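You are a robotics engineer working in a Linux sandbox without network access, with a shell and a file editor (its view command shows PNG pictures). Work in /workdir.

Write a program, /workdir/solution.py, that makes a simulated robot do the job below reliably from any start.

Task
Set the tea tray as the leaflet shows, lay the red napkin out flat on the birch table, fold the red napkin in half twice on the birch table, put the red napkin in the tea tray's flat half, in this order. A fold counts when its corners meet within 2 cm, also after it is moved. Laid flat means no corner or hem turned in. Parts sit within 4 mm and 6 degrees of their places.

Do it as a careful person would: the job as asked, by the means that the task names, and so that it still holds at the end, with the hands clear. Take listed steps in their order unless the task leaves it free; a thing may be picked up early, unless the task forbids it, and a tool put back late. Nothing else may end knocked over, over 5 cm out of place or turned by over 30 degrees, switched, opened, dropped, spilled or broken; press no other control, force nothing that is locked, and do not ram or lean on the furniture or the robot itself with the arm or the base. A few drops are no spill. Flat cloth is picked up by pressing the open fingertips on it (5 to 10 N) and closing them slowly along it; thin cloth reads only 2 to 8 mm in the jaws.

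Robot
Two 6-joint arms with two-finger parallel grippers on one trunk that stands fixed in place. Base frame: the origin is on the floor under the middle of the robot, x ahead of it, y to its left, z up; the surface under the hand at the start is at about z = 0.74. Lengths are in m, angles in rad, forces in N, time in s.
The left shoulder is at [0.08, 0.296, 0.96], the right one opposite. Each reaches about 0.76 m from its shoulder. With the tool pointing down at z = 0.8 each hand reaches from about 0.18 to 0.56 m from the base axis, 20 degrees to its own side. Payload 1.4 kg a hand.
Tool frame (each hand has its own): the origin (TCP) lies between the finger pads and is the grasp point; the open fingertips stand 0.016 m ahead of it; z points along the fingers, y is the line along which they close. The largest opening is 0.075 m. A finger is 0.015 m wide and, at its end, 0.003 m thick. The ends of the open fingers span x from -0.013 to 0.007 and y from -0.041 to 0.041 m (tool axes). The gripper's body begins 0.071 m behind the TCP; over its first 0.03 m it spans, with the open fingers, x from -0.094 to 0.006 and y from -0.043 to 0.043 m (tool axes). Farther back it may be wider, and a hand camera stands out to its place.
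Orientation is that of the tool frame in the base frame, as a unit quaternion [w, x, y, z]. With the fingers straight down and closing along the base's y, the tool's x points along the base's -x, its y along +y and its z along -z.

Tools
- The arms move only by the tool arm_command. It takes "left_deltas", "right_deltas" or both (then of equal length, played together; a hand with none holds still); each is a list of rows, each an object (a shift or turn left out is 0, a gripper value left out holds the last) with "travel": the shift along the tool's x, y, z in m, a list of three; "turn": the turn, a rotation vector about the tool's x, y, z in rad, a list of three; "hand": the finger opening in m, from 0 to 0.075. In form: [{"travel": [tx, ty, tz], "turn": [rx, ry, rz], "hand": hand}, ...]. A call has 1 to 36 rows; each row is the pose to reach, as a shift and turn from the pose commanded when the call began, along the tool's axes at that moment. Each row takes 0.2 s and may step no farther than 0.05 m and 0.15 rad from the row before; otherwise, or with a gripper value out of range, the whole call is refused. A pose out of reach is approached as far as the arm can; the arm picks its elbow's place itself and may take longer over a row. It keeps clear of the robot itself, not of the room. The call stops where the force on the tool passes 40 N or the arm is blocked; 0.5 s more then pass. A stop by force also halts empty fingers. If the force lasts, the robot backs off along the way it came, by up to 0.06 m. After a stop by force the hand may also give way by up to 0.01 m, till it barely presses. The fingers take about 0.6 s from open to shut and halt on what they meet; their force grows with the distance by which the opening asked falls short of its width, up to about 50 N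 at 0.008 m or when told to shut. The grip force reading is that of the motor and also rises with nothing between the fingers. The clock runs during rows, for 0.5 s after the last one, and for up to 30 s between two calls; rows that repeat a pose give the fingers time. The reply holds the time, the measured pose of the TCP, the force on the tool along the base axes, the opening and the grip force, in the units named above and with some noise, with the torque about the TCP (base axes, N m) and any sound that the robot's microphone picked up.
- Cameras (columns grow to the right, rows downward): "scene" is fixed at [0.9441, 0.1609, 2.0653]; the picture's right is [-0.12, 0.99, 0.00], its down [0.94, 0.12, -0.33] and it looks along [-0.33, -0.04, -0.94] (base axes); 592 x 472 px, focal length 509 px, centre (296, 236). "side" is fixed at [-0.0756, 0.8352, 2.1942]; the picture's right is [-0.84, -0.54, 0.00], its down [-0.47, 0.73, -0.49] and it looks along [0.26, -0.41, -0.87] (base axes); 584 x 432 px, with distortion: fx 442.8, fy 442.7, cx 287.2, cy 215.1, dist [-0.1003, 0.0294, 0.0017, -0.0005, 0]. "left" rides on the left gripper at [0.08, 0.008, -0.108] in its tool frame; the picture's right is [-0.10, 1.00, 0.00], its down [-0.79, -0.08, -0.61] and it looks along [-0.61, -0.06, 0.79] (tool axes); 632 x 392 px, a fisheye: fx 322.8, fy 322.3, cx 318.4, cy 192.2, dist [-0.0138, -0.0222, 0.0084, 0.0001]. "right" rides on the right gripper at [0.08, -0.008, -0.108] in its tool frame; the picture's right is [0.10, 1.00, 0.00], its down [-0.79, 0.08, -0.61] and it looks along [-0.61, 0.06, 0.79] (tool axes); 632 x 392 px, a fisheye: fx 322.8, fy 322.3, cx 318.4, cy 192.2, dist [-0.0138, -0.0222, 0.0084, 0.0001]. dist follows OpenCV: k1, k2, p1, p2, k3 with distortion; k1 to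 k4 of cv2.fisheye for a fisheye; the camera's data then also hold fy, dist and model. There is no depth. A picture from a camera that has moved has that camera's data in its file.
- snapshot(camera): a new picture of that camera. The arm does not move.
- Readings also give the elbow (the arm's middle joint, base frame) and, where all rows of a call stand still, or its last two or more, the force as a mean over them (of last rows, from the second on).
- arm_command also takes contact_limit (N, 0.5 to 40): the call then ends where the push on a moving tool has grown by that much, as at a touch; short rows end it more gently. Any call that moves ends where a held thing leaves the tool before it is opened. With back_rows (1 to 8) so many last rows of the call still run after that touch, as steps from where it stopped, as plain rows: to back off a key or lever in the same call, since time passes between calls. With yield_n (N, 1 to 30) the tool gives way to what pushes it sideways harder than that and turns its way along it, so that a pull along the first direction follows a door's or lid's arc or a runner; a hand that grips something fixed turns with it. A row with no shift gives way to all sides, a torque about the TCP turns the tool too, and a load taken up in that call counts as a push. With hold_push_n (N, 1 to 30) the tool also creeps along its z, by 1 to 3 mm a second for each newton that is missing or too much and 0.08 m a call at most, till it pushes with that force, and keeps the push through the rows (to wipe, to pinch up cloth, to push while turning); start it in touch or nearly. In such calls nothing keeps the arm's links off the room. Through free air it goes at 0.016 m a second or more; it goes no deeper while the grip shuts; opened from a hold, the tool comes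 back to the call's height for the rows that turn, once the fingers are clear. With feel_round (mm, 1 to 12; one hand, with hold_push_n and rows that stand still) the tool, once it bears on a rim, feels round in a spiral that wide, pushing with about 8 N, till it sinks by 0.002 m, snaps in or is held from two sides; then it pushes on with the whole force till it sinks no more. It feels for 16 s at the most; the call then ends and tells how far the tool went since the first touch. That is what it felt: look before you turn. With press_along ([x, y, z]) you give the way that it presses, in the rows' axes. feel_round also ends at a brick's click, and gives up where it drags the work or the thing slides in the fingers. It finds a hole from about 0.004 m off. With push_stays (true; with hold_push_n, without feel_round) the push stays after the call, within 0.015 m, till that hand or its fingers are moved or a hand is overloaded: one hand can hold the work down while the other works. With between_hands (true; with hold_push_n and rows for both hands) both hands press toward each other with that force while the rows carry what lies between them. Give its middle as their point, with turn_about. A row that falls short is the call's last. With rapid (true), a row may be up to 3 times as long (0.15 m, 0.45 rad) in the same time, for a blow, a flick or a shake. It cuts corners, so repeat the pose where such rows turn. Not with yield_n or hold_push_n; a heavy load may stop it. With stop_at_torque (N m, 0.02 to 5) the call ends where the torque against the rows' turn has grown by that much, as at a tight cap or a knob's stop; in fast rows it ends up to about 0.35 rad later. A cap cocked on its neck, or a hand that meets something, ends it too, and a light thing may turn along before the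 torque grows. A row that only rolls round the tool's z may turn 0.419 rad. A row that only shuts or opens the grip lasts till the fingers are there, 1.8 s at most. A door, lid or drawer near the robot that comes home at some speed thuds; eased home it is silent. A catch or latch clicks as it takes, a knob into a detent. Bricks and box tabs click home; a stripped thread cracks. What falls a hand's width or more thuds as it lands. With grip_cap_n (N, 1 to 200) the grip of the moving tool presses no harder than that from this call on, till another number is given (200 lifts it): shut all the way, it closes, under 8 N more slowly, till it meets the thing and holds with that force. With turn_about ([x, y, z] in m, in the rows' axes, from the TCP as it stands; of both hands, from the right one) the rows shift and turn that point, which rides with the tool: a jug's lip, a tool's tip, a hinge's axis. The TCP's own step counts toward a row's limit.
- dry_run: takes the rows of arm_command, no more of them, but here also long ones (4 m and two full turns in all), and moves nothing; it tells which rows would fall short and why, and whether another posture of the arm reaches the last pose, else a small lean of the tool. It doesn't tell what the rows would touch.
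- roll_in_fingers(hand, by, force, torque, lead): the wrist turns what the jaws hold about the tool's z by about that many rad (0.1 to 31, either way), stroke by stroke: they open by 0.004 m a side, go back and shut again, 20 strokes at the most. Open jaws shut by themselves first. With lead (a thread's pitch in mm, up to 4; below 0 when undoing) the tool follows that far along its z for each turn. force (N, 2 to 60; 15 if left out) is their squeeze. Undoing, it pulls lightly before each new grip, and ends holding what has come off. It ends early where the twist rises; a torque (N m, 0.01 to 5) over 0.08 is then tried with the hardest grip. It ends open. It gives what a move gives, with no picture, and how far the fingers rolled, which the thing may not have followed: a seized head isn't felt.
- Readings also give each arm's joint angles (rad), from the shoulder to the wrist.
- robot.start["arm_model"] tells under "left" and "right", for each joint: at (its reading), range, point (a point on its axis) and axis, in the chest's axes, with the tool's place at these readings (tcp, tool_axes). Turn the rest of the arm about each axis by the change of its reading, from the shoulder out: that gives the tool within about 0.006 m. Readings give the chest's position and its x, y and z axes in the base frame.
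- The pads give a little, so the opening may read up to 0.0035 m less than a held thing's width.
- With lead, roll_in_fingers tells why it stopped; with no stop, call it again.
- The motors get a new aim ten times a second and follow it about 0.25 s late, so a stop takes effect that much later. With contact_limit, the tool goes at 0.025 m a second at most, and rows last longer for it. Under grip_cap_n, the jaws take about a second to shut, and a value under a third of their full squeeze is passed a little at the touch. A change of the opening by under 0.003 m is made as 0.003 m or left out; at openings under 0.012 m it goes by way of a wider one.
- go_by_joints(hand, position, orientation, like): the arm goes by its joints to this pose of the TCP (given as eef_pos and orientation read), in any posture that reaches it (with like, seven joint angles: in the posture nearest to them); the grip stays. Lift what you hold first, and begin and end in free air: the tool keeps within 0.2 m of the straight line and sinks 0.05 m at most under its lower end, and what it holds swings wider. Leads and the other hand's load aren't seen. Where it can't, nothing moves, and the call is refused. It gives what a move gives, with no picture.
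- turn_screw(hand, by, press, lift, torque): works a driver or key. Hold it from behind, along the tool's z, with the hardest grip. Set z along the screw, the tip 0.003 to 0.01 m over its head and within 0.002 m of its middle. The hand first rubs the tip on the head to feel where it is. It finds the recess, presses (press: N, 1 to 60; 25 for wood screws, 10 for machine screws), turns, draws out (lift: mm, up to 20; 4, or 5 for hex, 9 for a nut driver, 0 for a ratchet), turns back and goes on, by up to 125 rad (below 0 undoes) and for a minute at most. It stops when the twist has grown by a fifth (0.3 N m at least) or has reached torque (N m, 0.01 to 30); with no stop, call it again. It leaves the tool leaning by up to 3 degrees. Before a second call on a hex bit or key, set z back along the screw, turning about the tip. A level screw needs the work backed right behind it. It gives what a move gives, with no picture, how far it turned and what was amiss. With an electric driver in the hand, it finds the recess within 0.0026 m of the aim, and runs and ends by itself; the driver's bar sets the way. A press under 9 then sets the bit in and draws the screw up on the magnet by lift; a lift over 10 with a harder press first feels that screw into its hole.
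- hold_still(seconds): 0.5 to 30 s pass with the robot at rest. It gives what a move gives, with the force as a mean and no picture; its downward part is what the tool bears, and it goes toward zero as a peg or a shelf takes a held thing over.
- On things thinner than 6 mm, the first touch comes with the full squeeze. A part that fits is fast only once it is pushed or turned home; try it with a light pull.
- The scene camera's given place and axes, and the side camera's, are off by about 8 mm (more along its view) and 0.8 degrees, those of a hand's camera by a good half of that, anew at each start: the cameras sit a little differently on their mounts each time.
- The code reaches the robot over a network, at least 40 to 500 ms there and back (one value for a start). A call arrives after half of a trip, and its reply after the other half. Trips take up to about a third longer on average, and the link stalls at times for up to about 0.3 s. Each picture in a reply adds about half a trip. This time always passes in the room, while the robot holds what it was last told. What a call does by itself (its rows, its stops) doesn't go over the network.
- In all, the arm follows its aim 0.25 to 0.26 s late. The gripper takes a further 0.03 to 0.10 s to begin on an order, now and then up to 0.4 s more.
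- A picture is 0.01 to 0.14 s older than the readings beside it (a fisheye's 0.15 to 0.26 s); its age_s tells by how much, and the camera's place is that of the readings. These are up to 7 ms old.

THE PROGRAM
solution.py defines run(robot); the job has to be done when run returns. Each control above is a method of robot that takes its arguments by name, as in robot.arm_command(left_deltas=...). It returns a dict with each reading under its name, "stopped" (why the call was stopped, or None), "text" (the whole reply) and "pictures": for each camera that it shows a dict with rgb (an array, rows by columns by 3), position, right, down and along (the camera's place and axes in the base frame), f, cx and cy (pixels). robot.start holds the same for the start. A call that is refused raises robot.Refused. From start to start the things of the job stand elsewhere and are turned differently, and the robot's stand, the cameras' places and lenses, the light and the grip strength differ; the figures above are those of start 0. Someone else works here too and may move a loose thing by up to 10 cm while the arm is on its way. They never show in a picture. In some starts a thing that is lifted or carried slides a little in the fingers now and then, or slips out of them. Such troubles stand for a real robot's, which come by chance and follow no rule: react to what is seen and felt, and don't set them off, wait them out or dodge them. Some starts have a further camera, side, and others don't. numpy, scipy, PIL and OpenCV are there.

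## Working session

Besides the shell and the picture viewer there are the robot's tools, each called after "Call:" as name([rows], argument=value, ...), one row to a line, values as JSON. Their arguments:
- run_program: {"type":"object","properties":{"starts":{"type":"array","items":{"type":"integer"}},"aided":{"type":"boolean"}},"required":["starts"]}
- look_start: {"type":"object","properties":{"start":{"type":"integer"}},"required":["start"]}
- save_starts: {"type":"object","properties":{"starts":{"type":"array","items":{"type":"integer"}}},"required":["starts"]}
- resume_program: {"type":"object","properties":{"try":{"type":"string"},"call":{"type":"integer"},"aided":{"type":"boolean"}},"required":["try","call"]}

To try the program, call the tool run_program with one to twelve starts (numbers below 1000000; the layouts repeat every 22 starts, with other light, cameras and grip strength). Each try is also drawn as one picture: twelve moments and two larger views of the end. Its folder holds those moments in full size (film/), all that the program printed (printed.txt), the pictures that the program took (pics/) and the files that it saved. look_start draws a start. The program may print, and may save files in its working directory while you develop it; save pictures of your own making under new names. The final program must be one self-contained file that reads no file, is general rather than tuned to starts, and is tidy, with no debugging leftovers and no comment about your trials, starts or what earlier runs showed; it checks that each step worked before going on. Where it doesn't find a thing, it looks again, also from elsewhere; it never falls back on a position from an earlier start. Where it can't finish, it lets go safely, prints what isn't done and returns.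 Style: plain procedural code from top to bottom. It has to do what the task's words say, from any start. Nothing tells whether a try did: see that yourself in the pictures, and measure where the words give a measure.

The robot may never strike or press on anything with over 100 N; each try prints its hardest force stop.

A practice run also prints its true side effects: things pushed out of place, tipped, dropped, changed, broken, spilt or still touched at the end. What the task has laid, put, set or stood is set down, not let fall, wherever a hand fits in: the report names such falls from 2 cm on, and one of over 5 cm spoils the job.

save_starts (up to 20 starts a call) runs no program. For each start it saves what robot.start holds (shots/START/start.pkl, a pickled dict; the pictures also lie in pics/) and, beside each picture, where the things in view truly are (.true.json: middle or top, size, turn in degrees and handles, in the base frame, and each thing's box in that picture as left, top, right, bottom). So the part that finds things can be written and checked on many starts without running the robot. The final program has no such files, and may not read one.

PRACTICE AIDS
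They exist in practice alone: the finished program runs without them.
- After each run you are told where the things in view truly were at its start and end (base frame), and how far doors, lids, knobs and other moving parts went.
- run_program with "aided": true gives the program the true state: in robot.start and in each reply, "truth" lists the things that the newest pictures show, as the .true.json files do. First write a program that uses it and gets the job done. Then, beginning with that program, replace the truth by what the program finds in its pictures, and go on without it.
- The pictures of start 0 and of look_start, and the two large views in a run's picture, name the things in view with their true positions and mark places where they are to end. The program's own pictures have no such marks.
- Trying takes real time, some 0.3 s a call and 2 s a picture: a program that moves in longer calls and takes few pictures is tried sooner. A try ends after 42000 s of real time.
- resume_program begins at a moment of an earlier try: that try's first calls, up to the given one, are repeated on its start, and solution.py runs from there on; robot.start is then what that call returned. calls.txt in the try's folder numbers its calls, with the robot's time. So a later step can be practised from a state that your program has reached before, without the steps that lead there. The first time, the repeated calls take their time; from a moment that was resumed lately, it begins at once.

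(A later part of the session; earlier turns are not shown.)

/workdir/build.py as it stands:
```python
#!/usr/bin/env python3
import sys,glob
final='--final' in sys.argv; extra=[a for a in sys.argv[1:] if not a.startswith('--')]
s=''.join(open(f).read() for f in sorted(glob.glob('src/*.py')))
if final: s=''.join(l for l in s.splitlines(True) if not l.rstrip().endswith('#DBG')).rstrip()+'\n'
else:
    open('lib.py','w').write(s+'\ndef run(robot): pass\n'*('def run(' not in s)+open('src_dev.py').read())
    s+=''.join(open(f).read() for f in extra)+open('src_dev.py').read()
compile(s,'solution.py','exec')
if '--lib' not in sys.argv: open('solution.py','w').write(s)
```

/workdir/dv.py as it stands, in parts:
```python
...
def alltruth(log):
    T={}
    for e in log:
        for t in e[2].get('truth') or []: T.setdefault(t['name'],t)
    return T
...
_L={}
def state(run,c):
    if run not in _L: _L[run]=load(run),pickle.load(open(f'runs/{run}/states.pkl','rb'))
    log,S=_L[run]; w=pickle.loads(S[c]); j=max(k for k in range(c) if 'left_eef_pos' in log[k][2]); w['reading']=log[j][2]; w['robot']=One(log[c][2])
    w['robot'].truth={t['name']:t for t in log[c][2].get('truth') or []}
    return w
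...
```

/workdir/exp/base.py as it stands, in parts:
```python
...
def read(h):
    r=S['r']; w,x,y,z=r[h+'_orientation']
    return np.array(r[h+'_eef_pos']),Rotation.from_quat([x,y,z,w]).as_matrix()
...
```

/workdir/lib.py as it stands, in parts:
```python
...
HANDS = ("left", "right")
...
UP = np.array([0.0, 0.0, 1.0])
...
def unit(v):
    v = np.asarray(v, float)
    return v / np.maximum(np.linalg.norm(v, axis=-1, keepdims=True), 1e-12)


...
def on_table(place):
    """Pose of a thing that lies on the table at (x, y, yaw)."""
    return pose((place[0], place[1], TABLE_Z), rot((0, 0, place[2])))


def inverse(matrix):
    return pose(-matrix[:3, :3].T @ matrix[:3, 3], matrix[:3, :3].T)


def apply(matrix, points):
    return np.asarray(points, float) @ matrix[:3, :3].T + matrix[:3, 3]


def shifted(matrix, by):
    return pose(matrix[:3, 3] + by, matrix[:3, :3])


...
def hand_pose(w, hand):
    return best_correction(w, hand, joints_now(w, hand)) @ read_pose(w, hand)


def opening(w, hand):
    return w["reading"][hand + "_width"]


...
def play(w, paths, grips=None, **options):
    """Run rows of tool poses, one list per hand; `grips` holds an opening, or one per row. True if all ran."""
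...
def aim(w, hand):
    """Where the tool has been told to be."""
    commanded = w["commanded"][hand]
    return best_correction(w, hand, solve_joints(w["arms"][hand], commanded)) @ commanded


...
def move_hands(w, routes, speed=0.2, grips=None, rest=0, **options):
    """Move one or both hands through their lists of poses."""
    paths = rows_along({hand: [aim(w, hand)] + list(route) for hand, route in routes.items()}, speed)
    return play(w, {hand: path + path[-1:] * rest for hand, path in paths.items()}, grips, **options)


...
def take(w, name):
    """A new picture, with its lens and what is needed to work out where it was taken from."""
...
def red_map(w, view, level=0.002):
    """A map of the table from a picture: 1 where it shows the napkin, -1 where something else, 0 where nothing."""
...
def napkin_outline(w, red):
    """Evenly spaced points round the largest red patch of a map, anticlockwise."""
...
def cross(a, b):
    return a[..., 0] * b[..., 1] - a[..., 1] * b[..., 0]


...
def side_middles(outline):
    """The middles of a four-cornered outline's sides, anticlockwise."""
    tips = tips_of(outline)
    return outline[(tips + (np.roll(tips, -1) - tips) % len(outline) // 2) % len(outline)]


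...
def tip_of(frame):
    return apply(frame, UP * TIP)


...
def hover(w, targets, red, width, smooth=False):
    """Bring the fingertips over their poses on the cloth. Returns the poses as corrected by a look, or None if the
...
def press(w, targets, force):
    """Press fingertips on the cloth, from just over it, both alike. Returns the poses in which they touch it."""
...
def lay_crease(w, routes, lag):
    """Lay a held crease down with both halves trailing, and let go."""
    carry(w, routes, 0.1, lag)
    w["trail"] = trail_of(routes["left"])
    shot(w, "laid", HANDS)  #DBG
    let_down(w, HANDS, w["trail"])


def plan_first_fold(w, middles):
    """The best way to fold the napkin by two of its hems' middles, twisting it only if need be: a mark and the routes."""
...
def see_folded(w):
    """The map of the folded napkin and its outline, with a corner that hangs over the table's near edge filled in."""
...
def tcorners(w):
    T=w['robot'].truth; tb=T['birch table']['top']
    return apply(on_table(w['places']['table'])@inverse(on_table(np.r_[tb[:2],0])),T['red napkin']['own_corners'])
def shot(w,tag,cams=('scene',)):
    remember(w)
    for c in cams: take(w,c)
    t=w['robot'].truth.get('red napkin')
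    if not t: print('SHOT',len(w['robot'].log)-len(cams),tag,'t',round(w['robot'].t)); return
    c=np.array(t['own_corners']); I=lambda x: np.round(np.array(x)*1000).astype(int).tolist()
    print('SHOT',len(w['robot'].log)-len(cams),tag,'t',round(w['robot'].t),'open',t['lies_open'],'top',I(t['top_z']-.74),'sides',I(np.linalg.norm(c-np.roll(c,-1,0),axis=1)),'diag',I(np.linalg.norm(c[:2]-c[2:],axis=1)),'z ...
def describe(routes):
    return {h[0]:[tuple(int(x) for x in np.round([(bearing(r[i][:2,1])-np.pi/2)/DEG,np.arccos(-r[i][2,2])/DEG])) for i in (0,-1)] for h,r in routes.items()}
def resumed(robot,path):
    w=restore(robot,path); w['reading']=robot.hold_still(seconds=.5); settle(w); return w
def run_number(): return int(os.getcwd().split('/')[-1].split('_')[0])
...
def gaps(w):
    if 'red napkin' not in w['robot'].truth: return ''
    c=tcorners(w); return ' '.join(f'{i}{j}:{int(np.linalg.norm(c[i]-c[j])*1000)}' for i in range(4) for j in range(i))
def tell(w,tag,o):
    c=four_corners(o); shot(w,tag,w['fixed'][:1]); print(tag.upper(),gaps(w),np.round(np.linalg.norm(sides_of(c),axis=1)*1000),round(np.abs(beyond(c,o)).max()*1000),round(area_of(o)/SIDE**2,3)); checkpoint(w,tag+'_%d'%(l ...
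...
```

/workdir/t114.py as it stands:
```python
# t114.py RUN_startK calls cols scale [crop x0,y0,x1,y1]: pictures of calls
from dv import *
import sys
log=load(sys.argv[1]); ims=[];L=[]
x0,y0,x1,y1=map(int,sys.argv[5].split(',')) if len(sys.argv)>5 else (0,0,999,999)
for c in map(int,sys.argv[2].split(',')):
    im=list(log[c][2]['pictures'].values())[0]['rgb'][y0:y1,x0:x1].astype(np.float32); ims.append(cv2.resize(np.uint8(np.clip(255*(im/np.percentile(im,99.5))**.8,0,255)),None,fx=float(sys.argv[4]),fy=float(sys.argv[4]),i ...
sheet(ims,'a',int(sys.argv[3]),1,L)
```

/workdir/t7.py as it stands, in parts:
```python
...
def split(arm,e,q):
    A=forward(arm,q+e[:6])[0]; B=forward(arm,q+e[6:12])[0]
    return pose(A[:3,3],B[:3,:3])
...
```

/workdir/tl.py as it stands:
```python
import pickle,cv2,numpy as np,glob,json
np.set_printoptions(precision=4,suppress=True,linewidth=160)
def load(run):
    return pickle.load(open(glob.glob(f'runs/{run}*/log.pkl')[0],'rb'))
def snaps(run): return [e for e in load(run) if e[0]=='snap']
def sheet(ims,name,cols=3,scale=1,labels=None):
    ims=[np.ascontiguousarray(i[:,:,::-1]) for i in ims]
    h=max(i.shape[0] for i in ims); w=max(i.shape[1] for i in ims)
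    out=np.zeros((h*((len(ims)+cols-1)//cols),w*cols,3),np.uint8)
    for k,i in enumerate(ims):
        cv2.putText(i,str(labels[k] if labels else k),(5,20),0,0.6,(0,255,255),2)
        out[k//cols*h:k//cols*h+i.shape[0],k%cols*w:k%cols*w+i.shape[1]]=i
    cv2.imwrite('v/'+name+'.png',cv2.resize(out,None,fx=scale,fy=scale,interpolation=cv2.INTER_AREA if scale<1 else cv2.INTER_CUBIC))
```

View /workdir/v/a.png

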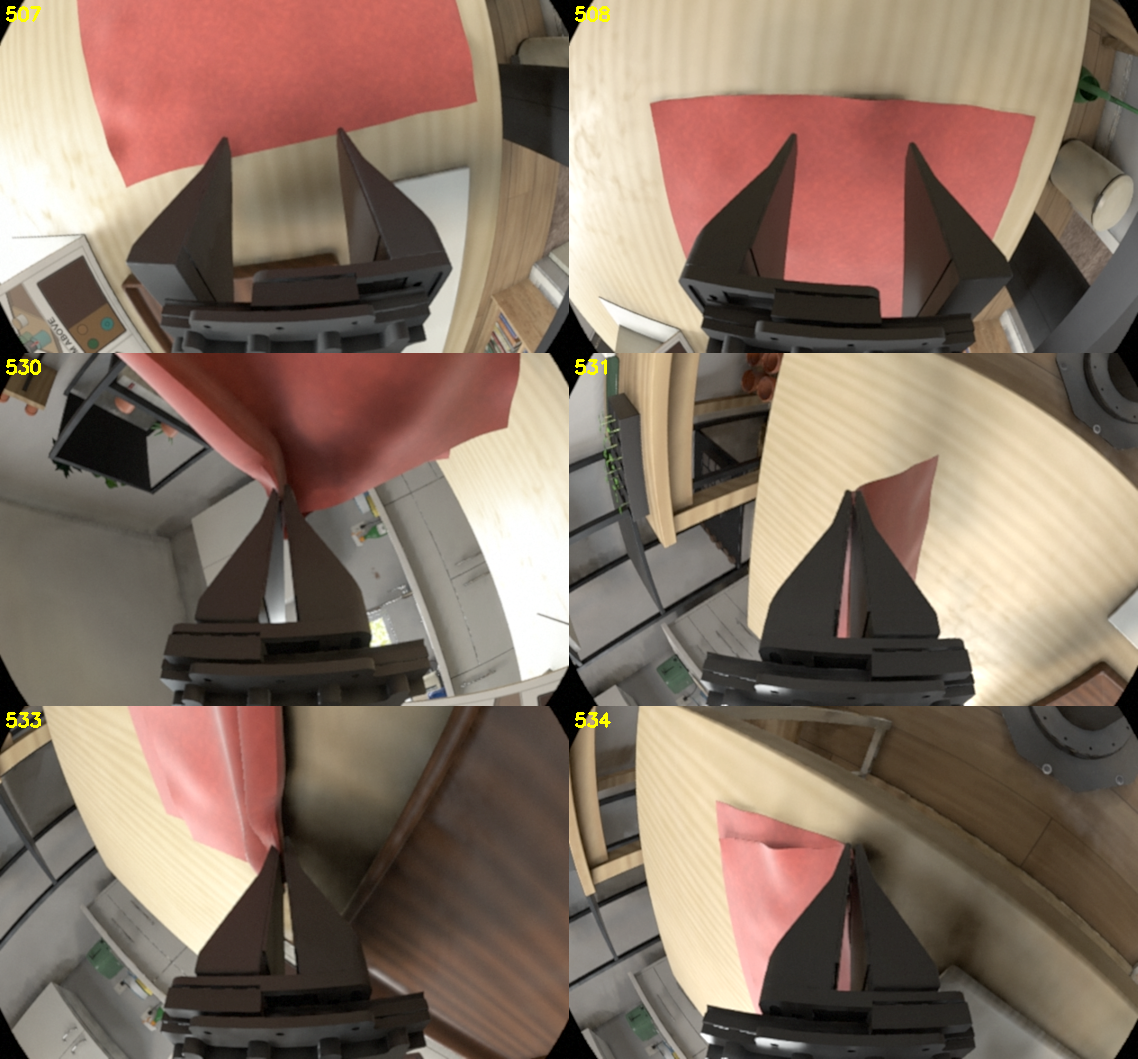

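```bash
cd /workdir && cat > t126.py <<'EOF'
from dv import *
import sys,dv,re
for run in sys.argv[1].split(','):
    lines=open(f'runs/{run}/dbg.txt').read().split('\n')
    k=[k for k,l in enumerate(lines) if l.startswith('SHOT') and 'sides' in l and l.split()[2]=='fold1'][0]
    h=int([x for x in lines[:k] if x.startswith('SHOT') and ' hang ' in x][-1].split()[1]); w=state(run,h); log=dv._L[run][0]
    pin=[i for i in range(h) if log[i][1].get('grip_cap_n')==200][-8:]
    TT=alltruth(log); M=on_table(w['places']['table'])@inverse(on_table(np.r_[TT['birch table']['top'][:2],0])); p0=None
    print(run)
    for i in list(range(pin[0]-1,h))+[h+2]:
        r=log[i][2]; T={t['name']:t for t in r.get('truth') or []}; p=apply(M,T['red napkin']['own_corners']); w['reading']=r
        if p0 is None: p0=p; O={}
        s=''
        for hand in HANDS:
            f=hand_pose(w,hand); t=tip_of(f)
            if hand not in O: o=np.argsort(np.linalg.norm(p0-t,axis=1))[:2]; O[hand]=o[np.argsort(-p0[o,0])]
            s+=f' {hand[0]} w{opening(w,hand)*1000:4.1f} z{(t[2]-.74)*1000:4.0f} d'+str(np.round(np.linalg.norm(p[O[hand]]-t,axis=1)*1000).astype(int))+' cz'+str(np.round((p[O[hand],2]-.74)*1000).astype(int))
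        print(i,s,'top',round((T['red napkin']['top_z']-.74)*1000))
    dv._L.clear()
EOF
python3 t126.py 123_start360,123_start346,123_start347
```

```text
123_start360
517  l w54.6 z   1 d[159 154] cz[1 1] r w54.2 z  -0 d[160 150] cz[5 1] top 9
518  l w46.9 z   1 d[158 150] cz[1 1] r w44.4 z  -0 d[156 150] cz[5 1] top 11
519  l w39.9 z   1 d[155 146] cz[1 1] r w38.8 z  -0 d[154 147] cz[5 1] top 15
520  l w31.1 z   1 d[150 143] cz[1 1] r w29.0 z  -0 d[151 143] cz[5 1] top 18
521  l w21.3 z   0 d[147 138] cz[1 1] r w23.1 z  -0 d[145 138] cz[5 1] top 20
522  l w14.3 z   0 d[143 135] cz[1 1] r w15.4 z  -0 d[141 135] cz[5 1] top 20
523  l w 7.3 z   1 d[137 131] cz[1 1] r w 7.0 z  -0 d[138 132] cz[5 1] top 20
524  l w 2.1 z   1 d[126 131] cz[1 1] r w 1.8 z  -0 d[135 134] cz[5 1] top 21
525  l w 2.1 z   1 d[126 131] cz[1 1] r w 1.8 z  -0 d[135 134] cz[5 1] top 21
526  l w 2.1 z   7 d[126 134] cz[1 1] r w 1.8 z   3 d[135 133] cz[5 1] top 25
527  l w 2.1 z 178 d[103 132] cz[87 49] r w 1.8 z 176 d[131 142] cz[51 35] top 194
528  l w 2.1 z 178 d[103 132] cz[87 49] r w 1.8 z 176 d[131 141] cz[51 35] top 194
529  l w 2.1 z 183 d[104 134] cz[92 53] r w 1.8 z 174 d[131 142] cz[50 32] top 198
532  l w 2.1 z   9 d[116 141] cz[1 1] r w 1.8 z   6 d[140 148] cz[7 1] top 29
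123_start346
471  l w55.0 z   0 d[161 156] cz[1 1] r w54.9 z  -1 d[157 151] cz[1 1] top 6
472  l w45.1 z   0 d[158 152] cz[1 1] r w45.0 z  -1 d[154 149] cz[1 1] top 14
473  l w38.8 z   0 d[153 146] cz[1 1] r w38.1 z  -1 d[151 146] cz[1 1] top 17
474  l w31.8 z   0 d[150 145] cz[1 1] r w31.1 z  -1 d[147 141] cz[1 1] top 18
475  l w23.3 z   1 d[146 141] cz[1 1] r w23.3 z  -1 d[144 138] cz[1 1] top 20
476  l w13.5 z   1 d[141 134] cz[1 1] r w13.5 z  -1 d[138 131] cz[1 1] top 20
477  l w 7.7 z   1 d[141 132] cz[1 1] r w 7.5 z  -1 d[137 131] cz[1 1] top 20
478  l w 1.9 z   1 d[139 132] cz[1 1] r w 1.6 z  -1 d[134 133] cz[1 1] top 20
479  l w 1.9 z   1 d[139 132] cz[1 1] r w 1.6 z  -1 d[134 133] cz[1 1] top 20
480  l w 1.9 z   3 d[139 133] cz[1 1] r w 1.6 z   2 d[134 133] cz[1 1] top 20
481  l w 2.0 z 182 d[111 134] cz[76 51] r w 1.6 z 179 d[131 138] cz[51 41] top 196
482  l w 2.0 z 182 d[112 134] cz[76 51] r w 1.6 z 179 d[131 138] cz[51 41] top 196
483  l w 2.0 z 182 d[111 133] cz[76 51] r w 1.6 z 179 d[131 138] cz[51 41] top 196
484  l w 2.0 z 188 d[111 132] cz[83 58] r w 1.6 z 177 d[133 139] cz[48 38] top 200
485  l w 2.0 z 187 d[110 132] cz[82 56] r w 1.6 z 175 d[132 139] cz[47 37] top 200
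488  l w 1.9 z   5 d[128 140] cz[1 1] r w 1.8 z   6 d[143 141] cz[2 1] top 21
123_start347
691  l w55.1 z  -1 d[155 153] cz[1 5] r w54.4 z   0 d[159 152] cz[2 1] top 12
692  l w45.5 z  -0 d[152 149] cz[1 4] r w44.4 z   0 d[156 147] cz[2 1] top 14
693  l w38.9 z  -0 d[150 146] cz[1 3] r w37.7 z   0 d[153 144] cz[2 1] top 16
694  l w29.2 z  -1 d[146 142] cz[1 3] r w30.0 z   0 d[149 140] cz[2 1] top 19
695  l w22.6 z  -0 d[142 138] cz[1 3] r w22.2 z   0 d[145 136] cz[2 1] top 20
696  l w14.8 z  -0 d[138 133] cz[1 2] r w14.4 z   0 d[140 133] cz[2 1] top 21
697  l w 8.1 z  -1 d[136 132] cz[1 3] r w 7.4 z  -0 d[136 134] cz[2 1] top 20
698  l w 1.9 z  -1 d[133 134] cz[1 3] r w 1.9 z  -0 d[132 135] cz[2 1] top 20
699  l w 1.9 z  -1 d[133 134] cz[1 3] r w 1.9 z  -0 d[132 135] cz[2 1] top 20
700  l w 1.9 z   2 d[133 134] cz[1 3] r w 1.9 z   3 d[132 135] cz[2 1] top 20
701  l w 1.9 z 180 d[119 129] cz[80 54] r w 1.9 z 181 d[134 141] cz[51 43] top 195
702  l w 1.9 z 180 d[119 130] cz[80 54] r w 1.9 z 181 d[134 141] cz[50 43] top 195
703  l w 1.9 z 185 d[113 128] cz[80 60] r w 1.9 z 180 d[136 143] cz[47 37] top 197
704  l w 1.9 z 186 d[109 127] cz[82 61] r w 1.9 z 179 d[137 144] cz[47 36] top 197
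705  l w 1.9 z 185 d[108 127] cz[81 60] r w 1.9 z 179 d[137 144] cz[47 36] top 197
706  l w 1.9 z 184 d[108 126] cz[80 60] r w 1.9 z 177 d[135 144] cz[46 34] top 196
709  l w 1.9 z   9 d[135 135] cz[2 1] r w 1.9 z   4 d[149 151] cz[3 1] top 26
```

```bash
cd /workdir && cat t94.py | cut -c1-220; python3 t94.py 123 5 0.9 fold1
```

```text
# t94.py RUN,.. cols scale tags: close top views at every shot of a tag (fold2: only when quartered)
from dv import *
import sys,dv
ims=[];L=[]
for d in sum([sorted(glob.glob(f'runs/{r}*')) for r in sys.argv[1].split(',')],[]):
    run=d[5:]; log=load(run); S=[(int(l.split()[1]),l.split()[2],float(l.split()[6])) for l in open(d+'/dbg.txt') if l.startswith('SHOT') and 'sides' in l]
    for c,tag,op in S:
        if tag not in sys.argv[4].split(',') or (tag=='fold2' and op>.42): continue
        w=state(run,c); v=view_at(w,log,c); T=v['truth']; tb=w['places']['table']
        if v['name'] in HANDS: continue
        p=apply(on_table(tb)@inverse(on_table(np.r_[T['birch table']['top'][:2],0])),T['red napkin']['own_corners'])
        m=napkin_outline(w,red_map(w,v)).mean(0); res=.001; xs=m[0]+np.arange(.125,-.125,-res); ys=m[1]+np.arange(.125,-.125,-res)
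        im=np.clip(top_view(v,v['rgb'],xs,ys,.004),0,255); im=np.uint8(255*(im/255)**.8).copy()
        for i,q in enumerate(p): cv2.circle(im,(int((ys[0]-q[1])/res),int((xs[0]-q[0])/res)),2,[(0,0,255),(255,255,0),(0,255,255),(0,255,0)][i],-1)
        ims.append(im); L.append(f'{run[9:]} {tag} {cdist(p,p).max()*1000:.0f}')
    dv._L.clear()
sheet(ims,'a',int(sys.argv[2]),float(sys.argv[3]),L)
```

View /workdir/v/a.png

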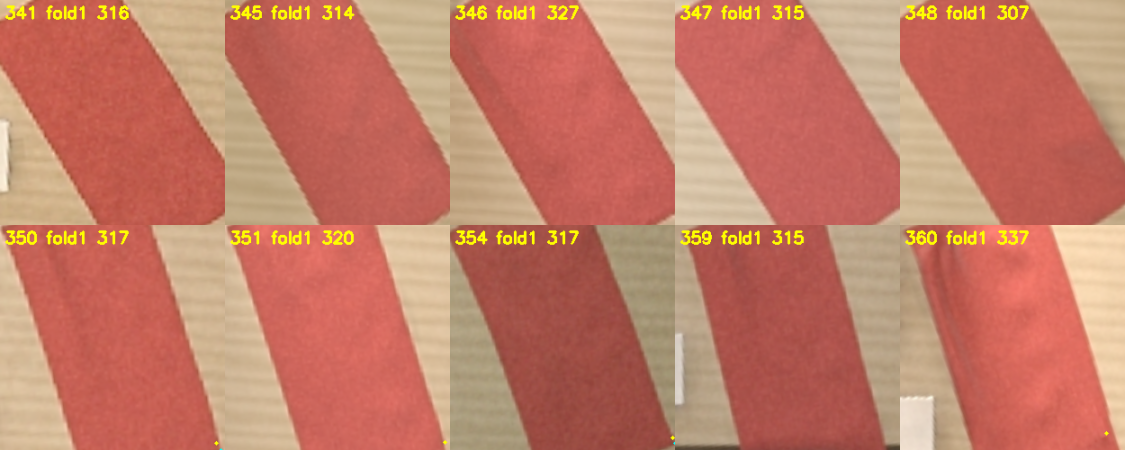

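```bash
cd /workdir && for d in runs/11[789]* runs/120*; do echo "== $d"; cut -c1-300 $d/printed.txt | head -3; grep -h "^step\|^off\|^shut\|^pressed" $d/dbg.txt | cut -c1-170; done
```

```text
== runs/117_start339
{'W': 0.055, 'e': 0, 'pics': 1}  l [0 3] [133. 136.] w0.0022 r [1 2] [136. 108.] w0.0019 10:297 20:332 21:36 30:15 31:282 32:317
pressed  l [0 3] [155. 157.] w0.0549 r [1 2] [160. 152.] w0.0549
step  l [0 3] [152. 154.] w0.045 r [1 2] [158. 147.] w0.045
step  l [0 3] [147. 149.] w0.0378 r [1 2] [154. 144.] w0.0394
step  l [0 3] [143. 145.] w0.0313 r [1 2] [150. 140.] w0.0295
step  l [0 3] [139. 143.] w0.0214 r [1 2] [145. 134.] w0.0229
step  l [0 3] [135. 139.] w0.0158 r [1 2] [142. 131.] w0.0136
step  l [0 3] [132. 137.] w0.0081 r [1 2] [137. 108.] w0.0025
step  l [0 3] [133. 136.] w0.0022 r [1 2] [136. 108.] w0.0019
step  l [0 3] [133. 136.] w0.0022 r [1 2] [136. 108.] w0.0019
shut  l [0 3] [133. 136.] w0.0022 r [1 2] [136. 108.] w0.0019
== runs/118_start339
{'W': 0.055, 'e': 0, 'off': 0.0015, 'at': 0.018, 'pics': 1}  l [0 3] [133. 139.] w0.0019 r [1 2] [141.  99.] w0.0019 10:305 20:330 21:36 30:12 31:293 32:318
pressed  l [0 3] [156. 156.] w0.0549 r [1 2] [159. 152.] w0.0546
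step  l [0 3] [152. 154.] w0.048 r [1 2] [158. 148.] w0.0477
step  l [0 3] [148. 151.] w0.0381 r [1 2] [154. 144.] w0.0384
step  l [0 3] [143. 146.] w0.0322 r [1 2] [149. 140.] w0.0325
step  l [0 3] [141. 144.] w0.0254 r [1 2] [146. 137.] w0.0257
step  l [0 3] [135. 139.] w0.0158 r [1 2] [143. 132.] w0.0164
off {'l': (array([-1. ,  3.4,  1.3]), -0.8), 'r': (array([ 1.7, -2.3,  0.6]), 0.0)}
step  l [0 3] [135. 140.] w0.0155 r [1 2] [141. 133.] w0.0192
step  l [0 3] [131. 140.] w0.0093 r [1 2] [144. 130.] w0.0084
step  l [0 3] [133. 139.] w0.0019 r [1 2] [141.  99.] w0.0019
step  l [0 3] [133. 139.] w0.0019 r [1 2] [141.  99.] w0.0019
shut  l [0 3] [133. 139.] w0.0019 r [1 2] [141.  99.] w0.0019
== runs/119_start339
{'W': 0.047, 'e': 0, 'pics': 1}  l [0 3] [132. 137.] w0.0019 r [1 2] [139. 119.] w0.0019 10:302 20:323 21:29 30:36 31:294 32:312
pressed  l [0 3] [156. 157.] w0.0471 r [1 2] [161. 152.] w0.0468
step  l [0 3] [149. 154.] w0.04 r [1 2] [157. 145.] w0.04
step  l [0 3] [147. 150.] w0.0329 r [1 2] [154. 142.] w0.0335
step  l [0 3] [144. 148.] w0.0264 r [1 2] [151. 138.] w0.0267
step  l [0 3] [141. 145.] w0.0195 r [1 2] [146. 135.] w0.0198
step  l [0 3] [136. 140.] w0.013 r [1 2] [144. 133.] w0.0133
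step  l [0 3] [132. 137.] w0.0059 r [1 2] [141. 127.] w0.0068
step  l [0 3] [132. 137.] w0.0019 r [1 2] [139. 119.] w0.0019
step  l [0 3] [132. 137.] w0.0019 r [1 2] [139. 119.] w0.0019
shut  l [0 3] [132. 137.] w0.0019 r [1 2] [139. 119.] w0.0019
== runs/120_start339
{'W': 0.055, 'e': 0, 'i': 0.008}  l [0 3] [155. 156.] w0.0549 r [1 2] [159. 152.] w0.0546  l [0 3] [129. 137.] w0.0019 r [1 2] [135. 136.] w0.0019 10:310 20:321 21:15 30:6 31:304 32:315
pressed  l [0 3] [155. 156.] w0.0549 r [1 2] [159. 152.] w0.0546
shut  l [0 3] [129. 137.] w0.0019 r [1 2] [135. 136.] w0.0019
```

```bash
cd /workdir && grep -h SHOT runs/117_start339/dbg.txt | cut -c1-150 | tail -8; grep -h SHOT runs/119_start339/dbg.txt | cut -c1-150 | tail -6; ls runs/117_start339 runs/119_start339
```

```text
SHOT 35 step t 891 open 0.88 top 20 sides [308, 271, 316, 273] diag [416, 412] z [1, 8, 1, 1] w [158, 136]
SHOT 38 step t 894 open 0.84 top 20 sides [307, 240, 317, 268] diag [403, 401] z [1, 8, 1, 1] w [81, 25]
SHOT 41 step t 896 open 0.83 top 20 sides [308, 240, 317, 268] diag [404, 400] z [1, 8, 1, 1] w [22, 19]
SHOT 44 step t 898 open 0.83 top 20 sides [308, 240, 317, 268] diag [404, 400] z [1, 8, 1, 1] w [22, 19]
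SHOT 46 shut t 898 open 0.83 top 20 sides [308, 240, 317, 268] diag [404, 400] z [1, 8, 1, 1] w [22, 19]
SHOT 54 hang t 913 open 0.16 top 196 sides [293, 48, 317, 23] diag [332, 279] z [69, 61, 60, 54] w [22, 19]
SHOT 57 laid t 918 open 0.5 top 29 sides [295, 38, 317, 15] diag [332, 280] z [1, 10, 1, 1] w [19, 19]
SHOT 67 fold1 t 938 open 0.52 top 29 sides [298, 36, 317, 16] diag [333, 282] z [1, 10, 1, 1] w [750, 750]
SHOT 41 step t 894 open 0.85 top 20 sides [306, 255, 317, 268] diag [406, 407] z [1, 8, 1, 1] w [19, 19]
SHOT 44 step t 895 open 0.85 top 20 sides [306, 255, 317, 268] diag [406, 407] z [1, 8, 1, 1] w [19, 19]
SHOT 46 shut t 895 open 0.85 top 20 sides [306, 255, 317, 268] diag [406, 407] z [1, 8, 1, 1] w [19, 19]
SHOT 54 hang t 911 open 0.16 top 196 sides [302, 80, 310, 35] diag [328, 288] z [70, 44, 71, 50] w [19, 19]
SHOT 57 laid t 916 open 0.49 top 24 sides [309, 28, 315, 35] diag [328, 298] z [1, 7, 1, 1] w [19, 19]
SHOT 68 fold1 t 937 open 0.52 top 20 sides [303, 30, 313, 36] diag [323, 295] z [1, 8, 1, 1] w [747, 747]
runs/117_start339:
calls.txt
dbg.txt
film.png
log.pkl
printed.txt
solution.py
states.pkl
w_fold1_67.pkl

runs/119_start339:
calls.txt
dbg.txt
film.png
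log.pkl
printed.txt
solution.py
states.pkl
w_fold1_68.pkl
```

```bash
cd /workdir && python3 t114.py 117_start339 33,36,39,42,35,41 2 1.6 140,40,500,260 && cp v/a.png v/b.png && python3 t114.py 119_start339 54,55,57,58 2 0.9
```

```text
(no output)
```

View /workdir/v/b.png

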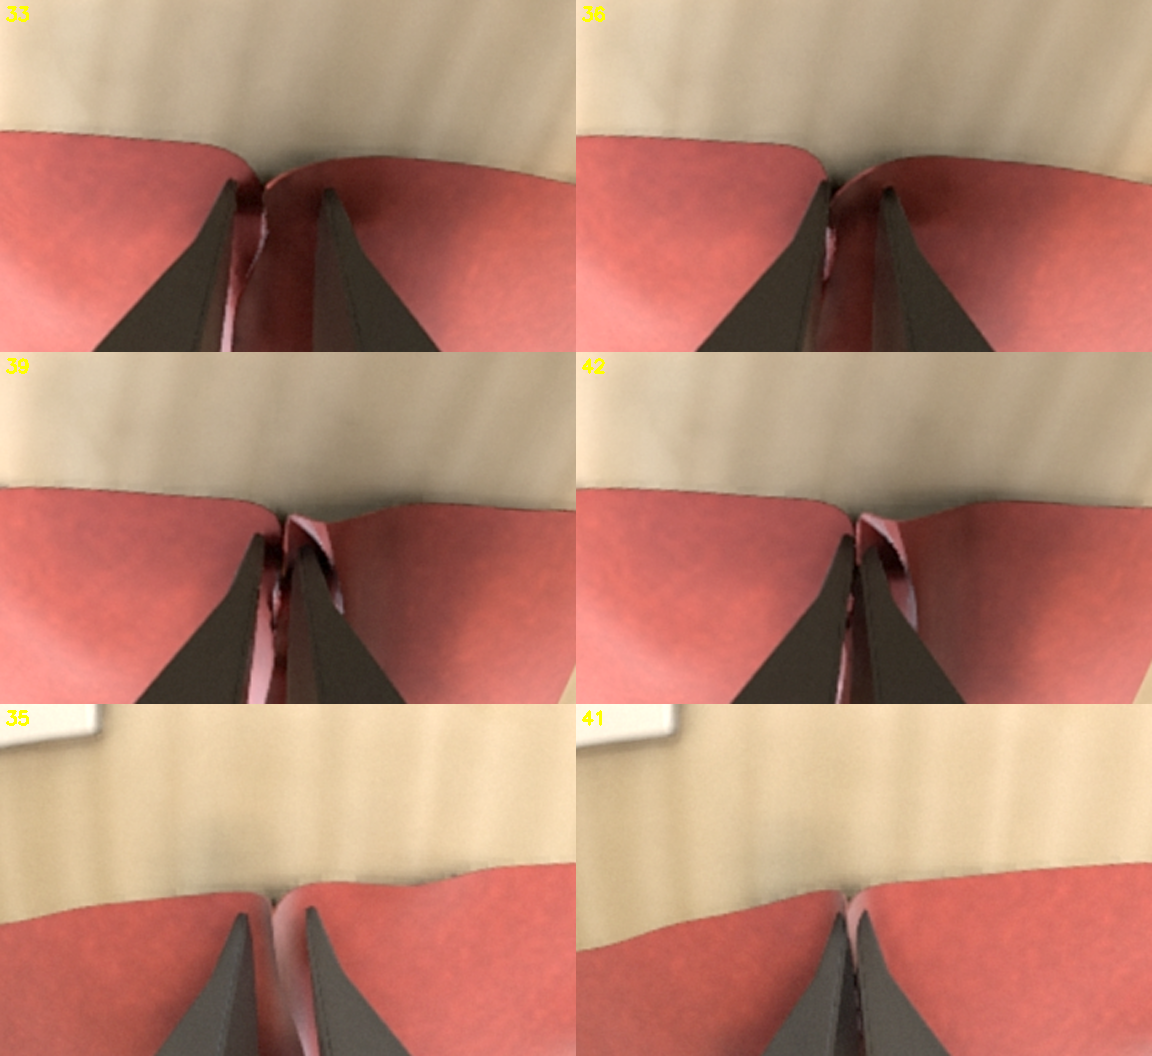

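View /workdir/v/a.png

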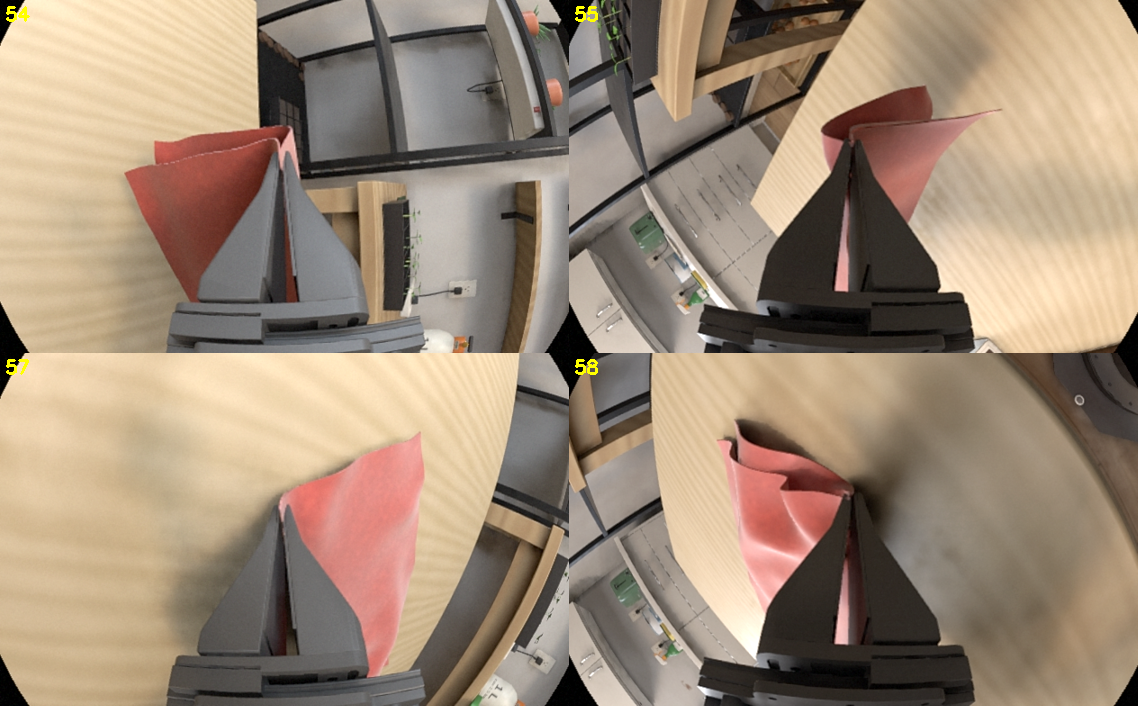

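```bash
cd /workdir && cat > exp/q2.py <<'EOF'
VARIANTS={126:dict(e=0),127:dict(e=0,off=.004,at=.016),128:dict(e=.005),129:dict(e=.005,off=.004,at=.016),130:dict(e=-.005),131:dict(e=-.005,off=.004,at=.016)}
def stagger(w,tag):
    c=tcorners(w); s=''
    for h in HANDS:
        t=tip_of(hand_pose(w,h)); d=np.linalg.norm(c-t,axis=1); o=np.sort(np.argsort(d)[:2]); s+=f' {h[0]} {np.round(d[o]*1000)} w{opening(w,h)} z{(t[2]-.74)*1000:.0f}'
    print(tag,s); return s
def run(robot):
    V=VARIANTS[run_number()]; W=V.get('W',.055); w=resumed(robot,'/workdir/runs/123_start360/w_flat5.pkl')
    red=red_map(w,take(w,'scene')); outline=napkin_outline(w,red)
    mark,routes=plan_first_fold(w,side_middles(outline)); print(mark,describe(routes))
    along=unit(tip_of(routes['left'][0])-tip_of(routes['right'][0])); way=np.cross(along,UP)
    targets=hover(w,{h:shifted(r[0],V['e']*way) for h,r in routes.items()},red,W,True)
    touching=press(w,targets,V.get('force',8)); pressed={h:(aim(w,h),opening(w,h)) for h in targets}
    o0=stagger(w,'pressed')
    for x in np.linspace(W,V['at'],6)[1:] if 'off' in V else np.r_[np.linspace(W,0,8)[1:],0]:
        play(w,{h:[f] for h,(f,_) in pressed.items()},{h:x for h in pressed},grip_cap_n=200); stagger(w,'step')
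        if .012<x<.02: shot(w,'step',HANDS)
    if 'off' in V:
        move_hands(w,{h:[shifted(f,V['off']*UP)] for h,f in touching.items()},.03,rest=2)
        shot(w,'step',HANDS); stagger(w,'off')
        for x in (.009,0,0):
            play(w,{h:[aim(w,h)] for h in HANDS},{h:x for h in pressed}); stagger(w,'step')
    shot(w,'shut',HANDS); out=stagger(w,'shut')
    move_hands(w,{h:[shifted(f,.004*UP)] for h,f in touching.items()},.05)
    lay_crease(w,routes,.012); red,outline=see_folded(w); tell(w,'fold1',outline); print(V,o0,out,gaps(w),file=sys.__stdout__)
EOF
./build.py exp/q2.py; sed -n 501,505p runs/123_start360/calls.txt | cut -c1-100
```

```text
501 833.3 s snapshot
502 833.7 s snapshot
503 844.2 s arm_command
504 845.5 s hold_still
505 846.8 s hold_still
```

Call:
resume_program(try="123_start360", call=502, aided=true)

```text
start 360: the program ran to its end; ended at 923 s after 48 calls; force stops 0; side effects: none; picture: runs/126_start360/film.png
truly, at the start (base frame, m): wooden tea tray middle [0.56, 0.23, 0.751], turned -90.0 degrees; tea cup middle [0.343, 0.505, 0.781], turned -78.0 degrees; mint tea tin middle [0.381, 0.192, 0.778], turned 75.0 degrees; sugar pot middle [0.308, 0.122, 0.766], turned 0.0 degrees; tea infuser middle [0.395, 0.366, 0.775], turned -42.0 degrees; cup lid middle [0.365, 0.27, 0.763], turned -90.0 degrees; sugar pot lid middle [0.365, 0.027, 0.757], turned -90.0 degrees; red napkin middle [0.475, -0.334, 0.758], its own corners [[0.541, -0.241, 0.759], [0.506, -0.34, 0.74], [0.488, -0.467, 0.741], [0.382, -0.24, 0.741]], 34% lying open; birch table top [0.68, 0.07, 0.74], turned -90.0 degrees; tea tray's flat half top [0.56, 0.154, 0.745], turned -90.0 degrees; drying board middle [0.365, 0.24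, 0.744], turned -90.0 degrees
truly, at the end (base frame, m): wooden tea tray middle [0.559, 0.235, 0.751], turned -90.0 degrees; tea cup middle [0.506, 0.338, 0.781], turned -107.0 degrees; mint tea tin middle [0.612, 0.374, 0.775], turned 101.0 degrees; sugar pot middle [0.611, 0.294, 0.767], turned 65.0 degrees; tea infuser middle [0.506, 0.338, 0.8], turned -49.0 degrees; cup lid middle [0.505, 0.337, 0.835], turned -80.0 degrees; sugar pot lid middle [0.611, 0.294, 0.791], turned -48.0 degrees; red napkin middle [0.48, -0.095, 0.741], its own corners [[0.653, -0.112, 0.741], [0.358, -0.205, 0.746], [0.348, -0.215, 0.741], [0.652, -0.12, 0.741]], 53% lying open; birch table top [0.68, 0.07, 0.74], turned -90.0 degrees; tea tray's flat half top [0.559, 0.158, 0.745], turned -90.0 degrees; moisture meter middle [0.3, -0.717, 0.91], turned 90.0 degrees; copper watering jug middle [0.088, -0.781, 0.962], turned -70.0 degrees; drying board middle [0.365, 0.24, 0.744], turned -90.0 degrees
{'e': 0}  l [158. 155.] w0.0546 z-0 r [158. 153.] w0.0542 z-0  l [140. 132.] w0.0021 z-0 r [135. 133.] w0.0018 z-0 10:309 20:321 21:15 30:8 31:306 32:318
```

Call:
resume_program(try="123_start360", call=502, aided=true)

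```text
start 360: the program ran to its end; ended at 928 s after 52 calls; force stops 0; side effects: none; picture: runs/127_start360/film.png
truly, at the start (base frame, m): wooden tea tray middle [0.56, 0.23, 0.751], turned -90.0 degrees; tea cup middle [0.343, 0.505, 0.781], turned -78.0 degrees; mint tea tin middle [0.381, 0.192, 0.778], turned 75.0 degrees; sugar pot middle [0.308, 0.122, 0.766], turned 0.0 degrees; tea infuser middle [0.395, 0.366, 0.775], turned -42.0 degrees; cup lid middle [0.365, 0.27, 0.763], turned -90.0 degrees; sugar pot lid middle [0.365, 0.027, 0.757], turned -90.0 degrees; red napkin middle [0.475, -0.334, 0.758], its own corners [[0.541, -0.241, 0.759], [0.506, -0.34, 0.74], [0.488, -0.467, 0.741], [0.382, -0.24, 0.741]], 34% lying open; birch table top [0.68, 0.07, 0.74], turned -90.0 degrees; tea tray's flat half top [0.56, 0.154, 0.745], turned -90.0 degrees; drying board middle [0.365, 0.24, 0.744], turned -90.0 degrees
truly, at the end (base frame, m): wooden tea tray middle [0.559, 0.236, 0.751], turned -90.0 degrees; tea cup middle [0.506, 0.339, 0.781], turned -107.0 degrees; mint tea tin middle [0.612, 0.375, 0.775], turned 101.0 degrees; sugar pot middle [0.611, 0.296, 0.767], turned 65.0 degrees; tea infuser middle [0.506, 0.339, 0.8], turned -49.0 degrees; cup lid middle [0.505, 0.339, 0.835], turned -80.0 degrees; sugar pot lid middle [0.611, 0.295, 0.791], turned -48.0 degrees; red napkin middle [0.473, -0.097, 0.742], its own corners [[0.646, -0.105, 0.742], [0.354, -0.207, 0.746], [0.341, -0.219, 0.741], [0.644, -0.126, 0.741]], 52% lying open; birch table top [0.68, 0.07, 0.74], turned -90.0 degrees; tea tray's flat half top [0.559, 0.159, 0.745], turned -90.0 degrees; moisture meter middle [0.3, -0.717, 0.91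], turned 90.0 degrees; copper watering jug middle [0.088, -0.781, 0.962], turned -70.0 degrees; drying board middle [0.365, 0.24, 0.744], turned -90.0 degrees
{'e': 0, 'off': 0.004, 'at': 0.016}  l [159. 154.] w0.0549 z1 r [158. 153.] w0.0542 z-0  l [141. 134.] w0.0021 z5 r [136. 135.] w0.0018 z4 10:309 20:325 21:18 30:21 31:301 32:316
```

Call:
resume_program(try="123_start360", call=502, aided=true)

```text
start 360: the program ran to its end; ended at 919 s after 48 calls; force stops 0; side effects: none; picture: runs/128_start360/film.png
truly, at the start (base frame, m): wooden tea tray middle [0.56, 0.23, 0.751], turned -90.0 degrees; tea cup middle [0.343, 0.505, 0.781], turned -78.0 degrees; mint tea tin middle [0.381, 0.192, 0.778], turned 75.0 degrees; sugar pot middle [0.308, 0.122, 0.766], turned 0.0 degrees; tea infuser middle [0.395, 0.366, 0.775], turned -42.0 degrees; cup lid middle [0.365, 0.27, 0.763], turned -90.0 degrees; sugar pot lid middle [0.365, 0.027, 0.757], turned -90.0 degrees; red napkin middle [0.475, -0.334, 0.758], its own corners [[0.541, -0.241, 0.759], [0.506, -0.34, 0.74], [0.488, -0.467, 0.741], [0.382, -0.24, 0.741]], 34% lying open; birch table top [0.68, 0.07, 0.74], turned -90.0 degrees; tea tray's flat half top [0.56, 0.154, 0.745], turned -90.0 degrees; drying board middle [0.365, 0.24, 0.744], turned -90.0 degrees
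truly, at the end (base frame, m): wooden tea tray middle [0.559, 0.236, 0.751], turned -90.0 degrees; tea cup middle [0.506, 0.339, 0.781], turned -107.0 degrees; mint tea tin middle [0.612, 0.375, 0.775], turned 101.0 degrees; sugar pot middle [0.611, 0.295, 0.767], turned 65.0 degrees; tea infuser middle [0.506, 0.339, 0.8], turned -49.0 degrees; cup lid middle [0.505, 0.338, 0.835], turned -80.0 degrees; sugar pot lid middle [0.611, 0.295, 0.791], turned -48.0 degrees; red napkin middle [0.474, -0.092, 0.742], its own corners [[0.648, -0.08, 0.741], [0.365, -0.202, 0.746], [0.342, -0.218, 0.741], [0.645, -0.123, 0.741]], 53% lying open; birch table top [0.68, 0.07, 0.74], turned -90.0 degrees; tea tray's flat half top [0.559, 0.159, 0.745], turned -90.0 degrees; moisture meter middle [0.3, -0.717, 0.91], turned 90.0 degrees; copper watering jug middle [0.088, -0.781, 0.962], turned -70.0 degrees; drying board middle [0.365, 0.24, 0.744], turned -90.0 degrees
{'e': 0.005}  l [155. 158.] w0.0546 z0 r [154. 157.] w0.0542 z0  l [117. 134.] w0.0021 z1 r [135. 134.] w0.0018 z0 10:308 20:335 21:28 30:43 31:290 32:317
```

Call:
resume_program(try="123_start360", call=502, aided=true)

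```text
start 360: the program ran to its end; ended at 923 s after 52 calls; force stops 0; side effects: none; picture: runs/129_start360/film.png
truly, at the start (base frame, m): wooden tea tray middle [0.56, 0.23, 0.751], turned -90.0 degrees; tea cup middle [0.343, 0.505, 0.781], turned -78.0 degrees; mint tea tin middle [0.381, 0.192, 0.778], turned 75.0 degrees; sugar pot middle [0.308, 0.122, 0.766], turned 0.0 degrees; tea infuser middle [0.395, 0.366, 0.775], turned -42.0 degrees; cup lid middle [0.365, 0.27, 0.763], turned -90.0 degrees; sugar pot lid middle [0.365, 0.027, 0.757], turned -90.0 degrees; red napkin middle [0.475, -0.334, 0.758], its own corners [[0.541, -0.241, 0.759], [0.506, -0.34, 0.74], [0.488, -0.467, 0.741], [0.382, -0.24, 0.741]], 34% lying open; birch table top [0.68, 0.07, 0.74], turned -90.0 degrees; tea tray's flat half top [0.56, 0.154, 0.745], turned -90.0 degrees; drying board middle [0.365, 0.24, 0.744], turned -90.0 degrees
truly, at the end (base frame, m): wooden tea tray middle [0.559, 0.235, 0.751], turned -90.0 degrees; tea cup middle [0.506, 0.338, 0.781], turned -107.0 degrees; mint tea tin middle [0.612, 0.374, 0.775], turned 101.0 degrees; sugar pot middle [0.611, 0.294, 0.767], turned 65.0 degrees; tea infuser middle [0.506, 0.338, 0.8], turned -49.0 degrees; cup lid middle [0.505, 0.338, 0.835], turned -80.0 degrees; sugar pot lid middle [0.611, 0.294, 0.791], turned -48.0 degrees; red napkin middle [0.475, -0.097, 0.742], its own corners [[0.648, -0.108, 0.742], [0.356, -0.212, 0.746], [0.341, -0.215, 0.741], [0.646, -0.124, 0.741]], 53% lying open; birch table top [0.68, 0.07, 0.74], turned -90.0 degrees; tea tray's flat half top [0.559, 0.158, 0.745], turned -90.0 degrees; moisture meter middle [0.3, -0.717, 0.91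], turned 90.0 degrees; copper watering jug middle [0.088, -0.781, 0.962], turned -70.0 degrees; drying board middle [0.365, 0.24, 0.744], turned -90.0 degrees
{'e': 0.005, 'off': 0.004, 'at': 0.016}  l [154. 160.] w0.0549 z-1 r [152. 158.] w0.0546 z0  l [139. 136.] w0.0018 z5 r [134. 137.] w0.0018 z4 10:309 20:325 21:16 30:16 31:303 32:318
```

Call:
resume_program(try="123_start360", call=502, aided=true)

```text
start 360: the program ran to its end; ended at 931 s after 50 calls; force stops 0; side effects: none; picture: runs/130_start360/film.png
truly, at the start (base frame, m): wooden tea tray middle [0.56, 0.23, 0.751], turned -90.0 degrees; tea cup middle [0.343, 0.505, 0.781], turned -78.0 degrees; mint tea tin middle [0.381, 0.192, 0.778], turned 75.0 degrees; sugar pot middle [0.308, 0.122, 0.766], turned 0.0 degrees; tea infuser middle [0.395, 0.366, 0.775], turned -42.0 degrees; cup lid middle [0.365, 0.27, 0.763], turned -90.0 degrees; sugar pot lid middle [0.365, 0.027, 0.757], turned -90.0 degrees; red napkin middle [0.475, -0.334, 0.758], its own corners [[0.541, -0.241, 0.759], [0.506, -0.34, 0.74], [0.488, -0.467, 0.741], [0.382, -0.24, 0.741]], 34% lying open; birch table top [0.68, 0.07, 0.74], turned -90.0 degrees; tea tray's flat half top [0.56, 0.154, 0.745], turned -90.0 degrees; drying board middle [0.365, 0.24, 0.744], turned -90.0 degrees
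truly, at the end (base frame, m): wooden tea tray middle [0.559, 0.237, 0.751], turned -90.0 degrees; tea cup middle [0.506, 0.341, 0.781], turned -107.0 degrees; mint tea tin middle [0.612, 0.376, 0.775], turned 101.0 degrees; sugar pot middle [0.611, 0.297, 0.767], turned 65.0 degrees; tea infuser middle [0.505, 0.34, 0.8], turned -49.0 degrees; cup lid middle [0.505, 0.34, 0.835], turned -80.0 degrees; sugar pot lid middle [0.611, 0.297, 0.791], turned -48.0 degrees; red napkin middle [0.463, -0.096, 0.742], its own corners [[0.637, -0.11, 0.742], [0.344, -0.208, 0.746], [0.331, -0.215, 0.741], [0.634, -0.121, 0.741]], 52% lying open; birch table top [0.68, 0.07, 0.74], turned -90.0 degrees; tea tray's flat half top [0.559, 0.161, 0.745], turned -90.0 degrees; moisture meter middle [0.3, -0.717, 0.91], turned 90.0 degrees; copper watering jug middle [0.088, -0.781, 0.962], turned -70.0 degrees; drying board middle [0.365, 0.24, 0.744], turned -90.0 degrees
{'e': -0.005}  l [164. 149.] w0.0549 z-0 r [163. 147.] w0.0546 z0  l [141. 132.] w0.0021 z-0 r [139. 132.] w0.0018 z-0 10:308 20:323 21:15 30:11 31:302 32:317
```

Call:
resume_program(try="123_start360", call=502, aided=true)

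```text
start 360: the program ran to its end; ended at 927 s after 51 calls; force stops 0; side effects: none; picture: runs/131_start360/film.png
truly, at the start (base frame, m): wooden tea tray middle [0.56, 0.23, 0.751], turned -90.0 degrees; tea cup middle [0.343, 0.505, 0.781], turned -78.0 degrees; mint tea tin middle [0.381, 0.192, 0.778], turned 75.0 degrees; sugar pot middle [0.308, 0.122, 0.766], turned 0.0 degrees; tea infuser middle [0.395, 0.366, 0.775], turned -42.0 degrees; cup lid middle [0.365, 0.27, 0.763], turned -90.0 degrees; sugar pot lid middle [0.365, 0.027, 0.757], turned -90.0 degrees; red napkin middle [0.475, -0.334, 0.758], its own corners [[0.541, -0.241, 0.759], [0.506, -0.34, 0.74], [0.488, -0.467, 0.741], [0.382, -0.24, 0.741]], 34% lying open; birch table top [0.68, 0.07, 0.74], turned -90.0 degrees; tea tray's flat half top [0.56, 0.154, 0.745], turned -90.0 degrees; drying board middle [0.365, 0.24, 0.744], turned -90.0 degrees
truly, at the end (base frame, m): wooden tea tray middle [0.559, 0.234, 0.751], turned -90.0 degrees; tea cup middle [0.506, 0.338, 0.781], turned -107.0 degrees; mint tea tin middle [0.613, 0.373, 0.775], turned 101.0 degrees; sugar pot middle [0.612, 0.294, 0.767], turned 65.0 degrees; tea infuser middle [0.506, 0.337, 0.8], turned -49.0 degrees; cup lid middle [0.505, 0.337, 0.835], turned -80.0 degrees; sugar pot lid middle [0.611, 0.294, 0.791], turned -48.0 degrees; red napkin middle [0.476, -0.098, 0.742], its own corners [[0.654, -0.111, 0.741], [0.36, -0.211, 0.747], [0.339, -0.212, 0.741], [0.644, -0.124, 0.741]], 52% lying open; birch table top [0.68, 0.07, 0.74], turned -90.0 degrees; tea tray's flat half top [0.559, 0.158, 0.745], turned -90.0 degrees; moisture meter middle [0.3, -0.717, 0.91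], turned 90.0 degrees; copper watering jug middle [0.088, -0.781, 0.962], turned -70.0 degrees; drying board middle [0.365, 0.24, 0.744], turned -90.0 degrees
{'e': -0.005, 'off': 0.004, 'at': 0.016}  l [165. 149.] w0.0549 z-0 r [163. 147.] w0.0542 z-0  l [140. 132.] w0.0021 z3 r [132. 134.] w0.0018 z4 10:310 20:330 21:21 30:16 31:297 32:317
```

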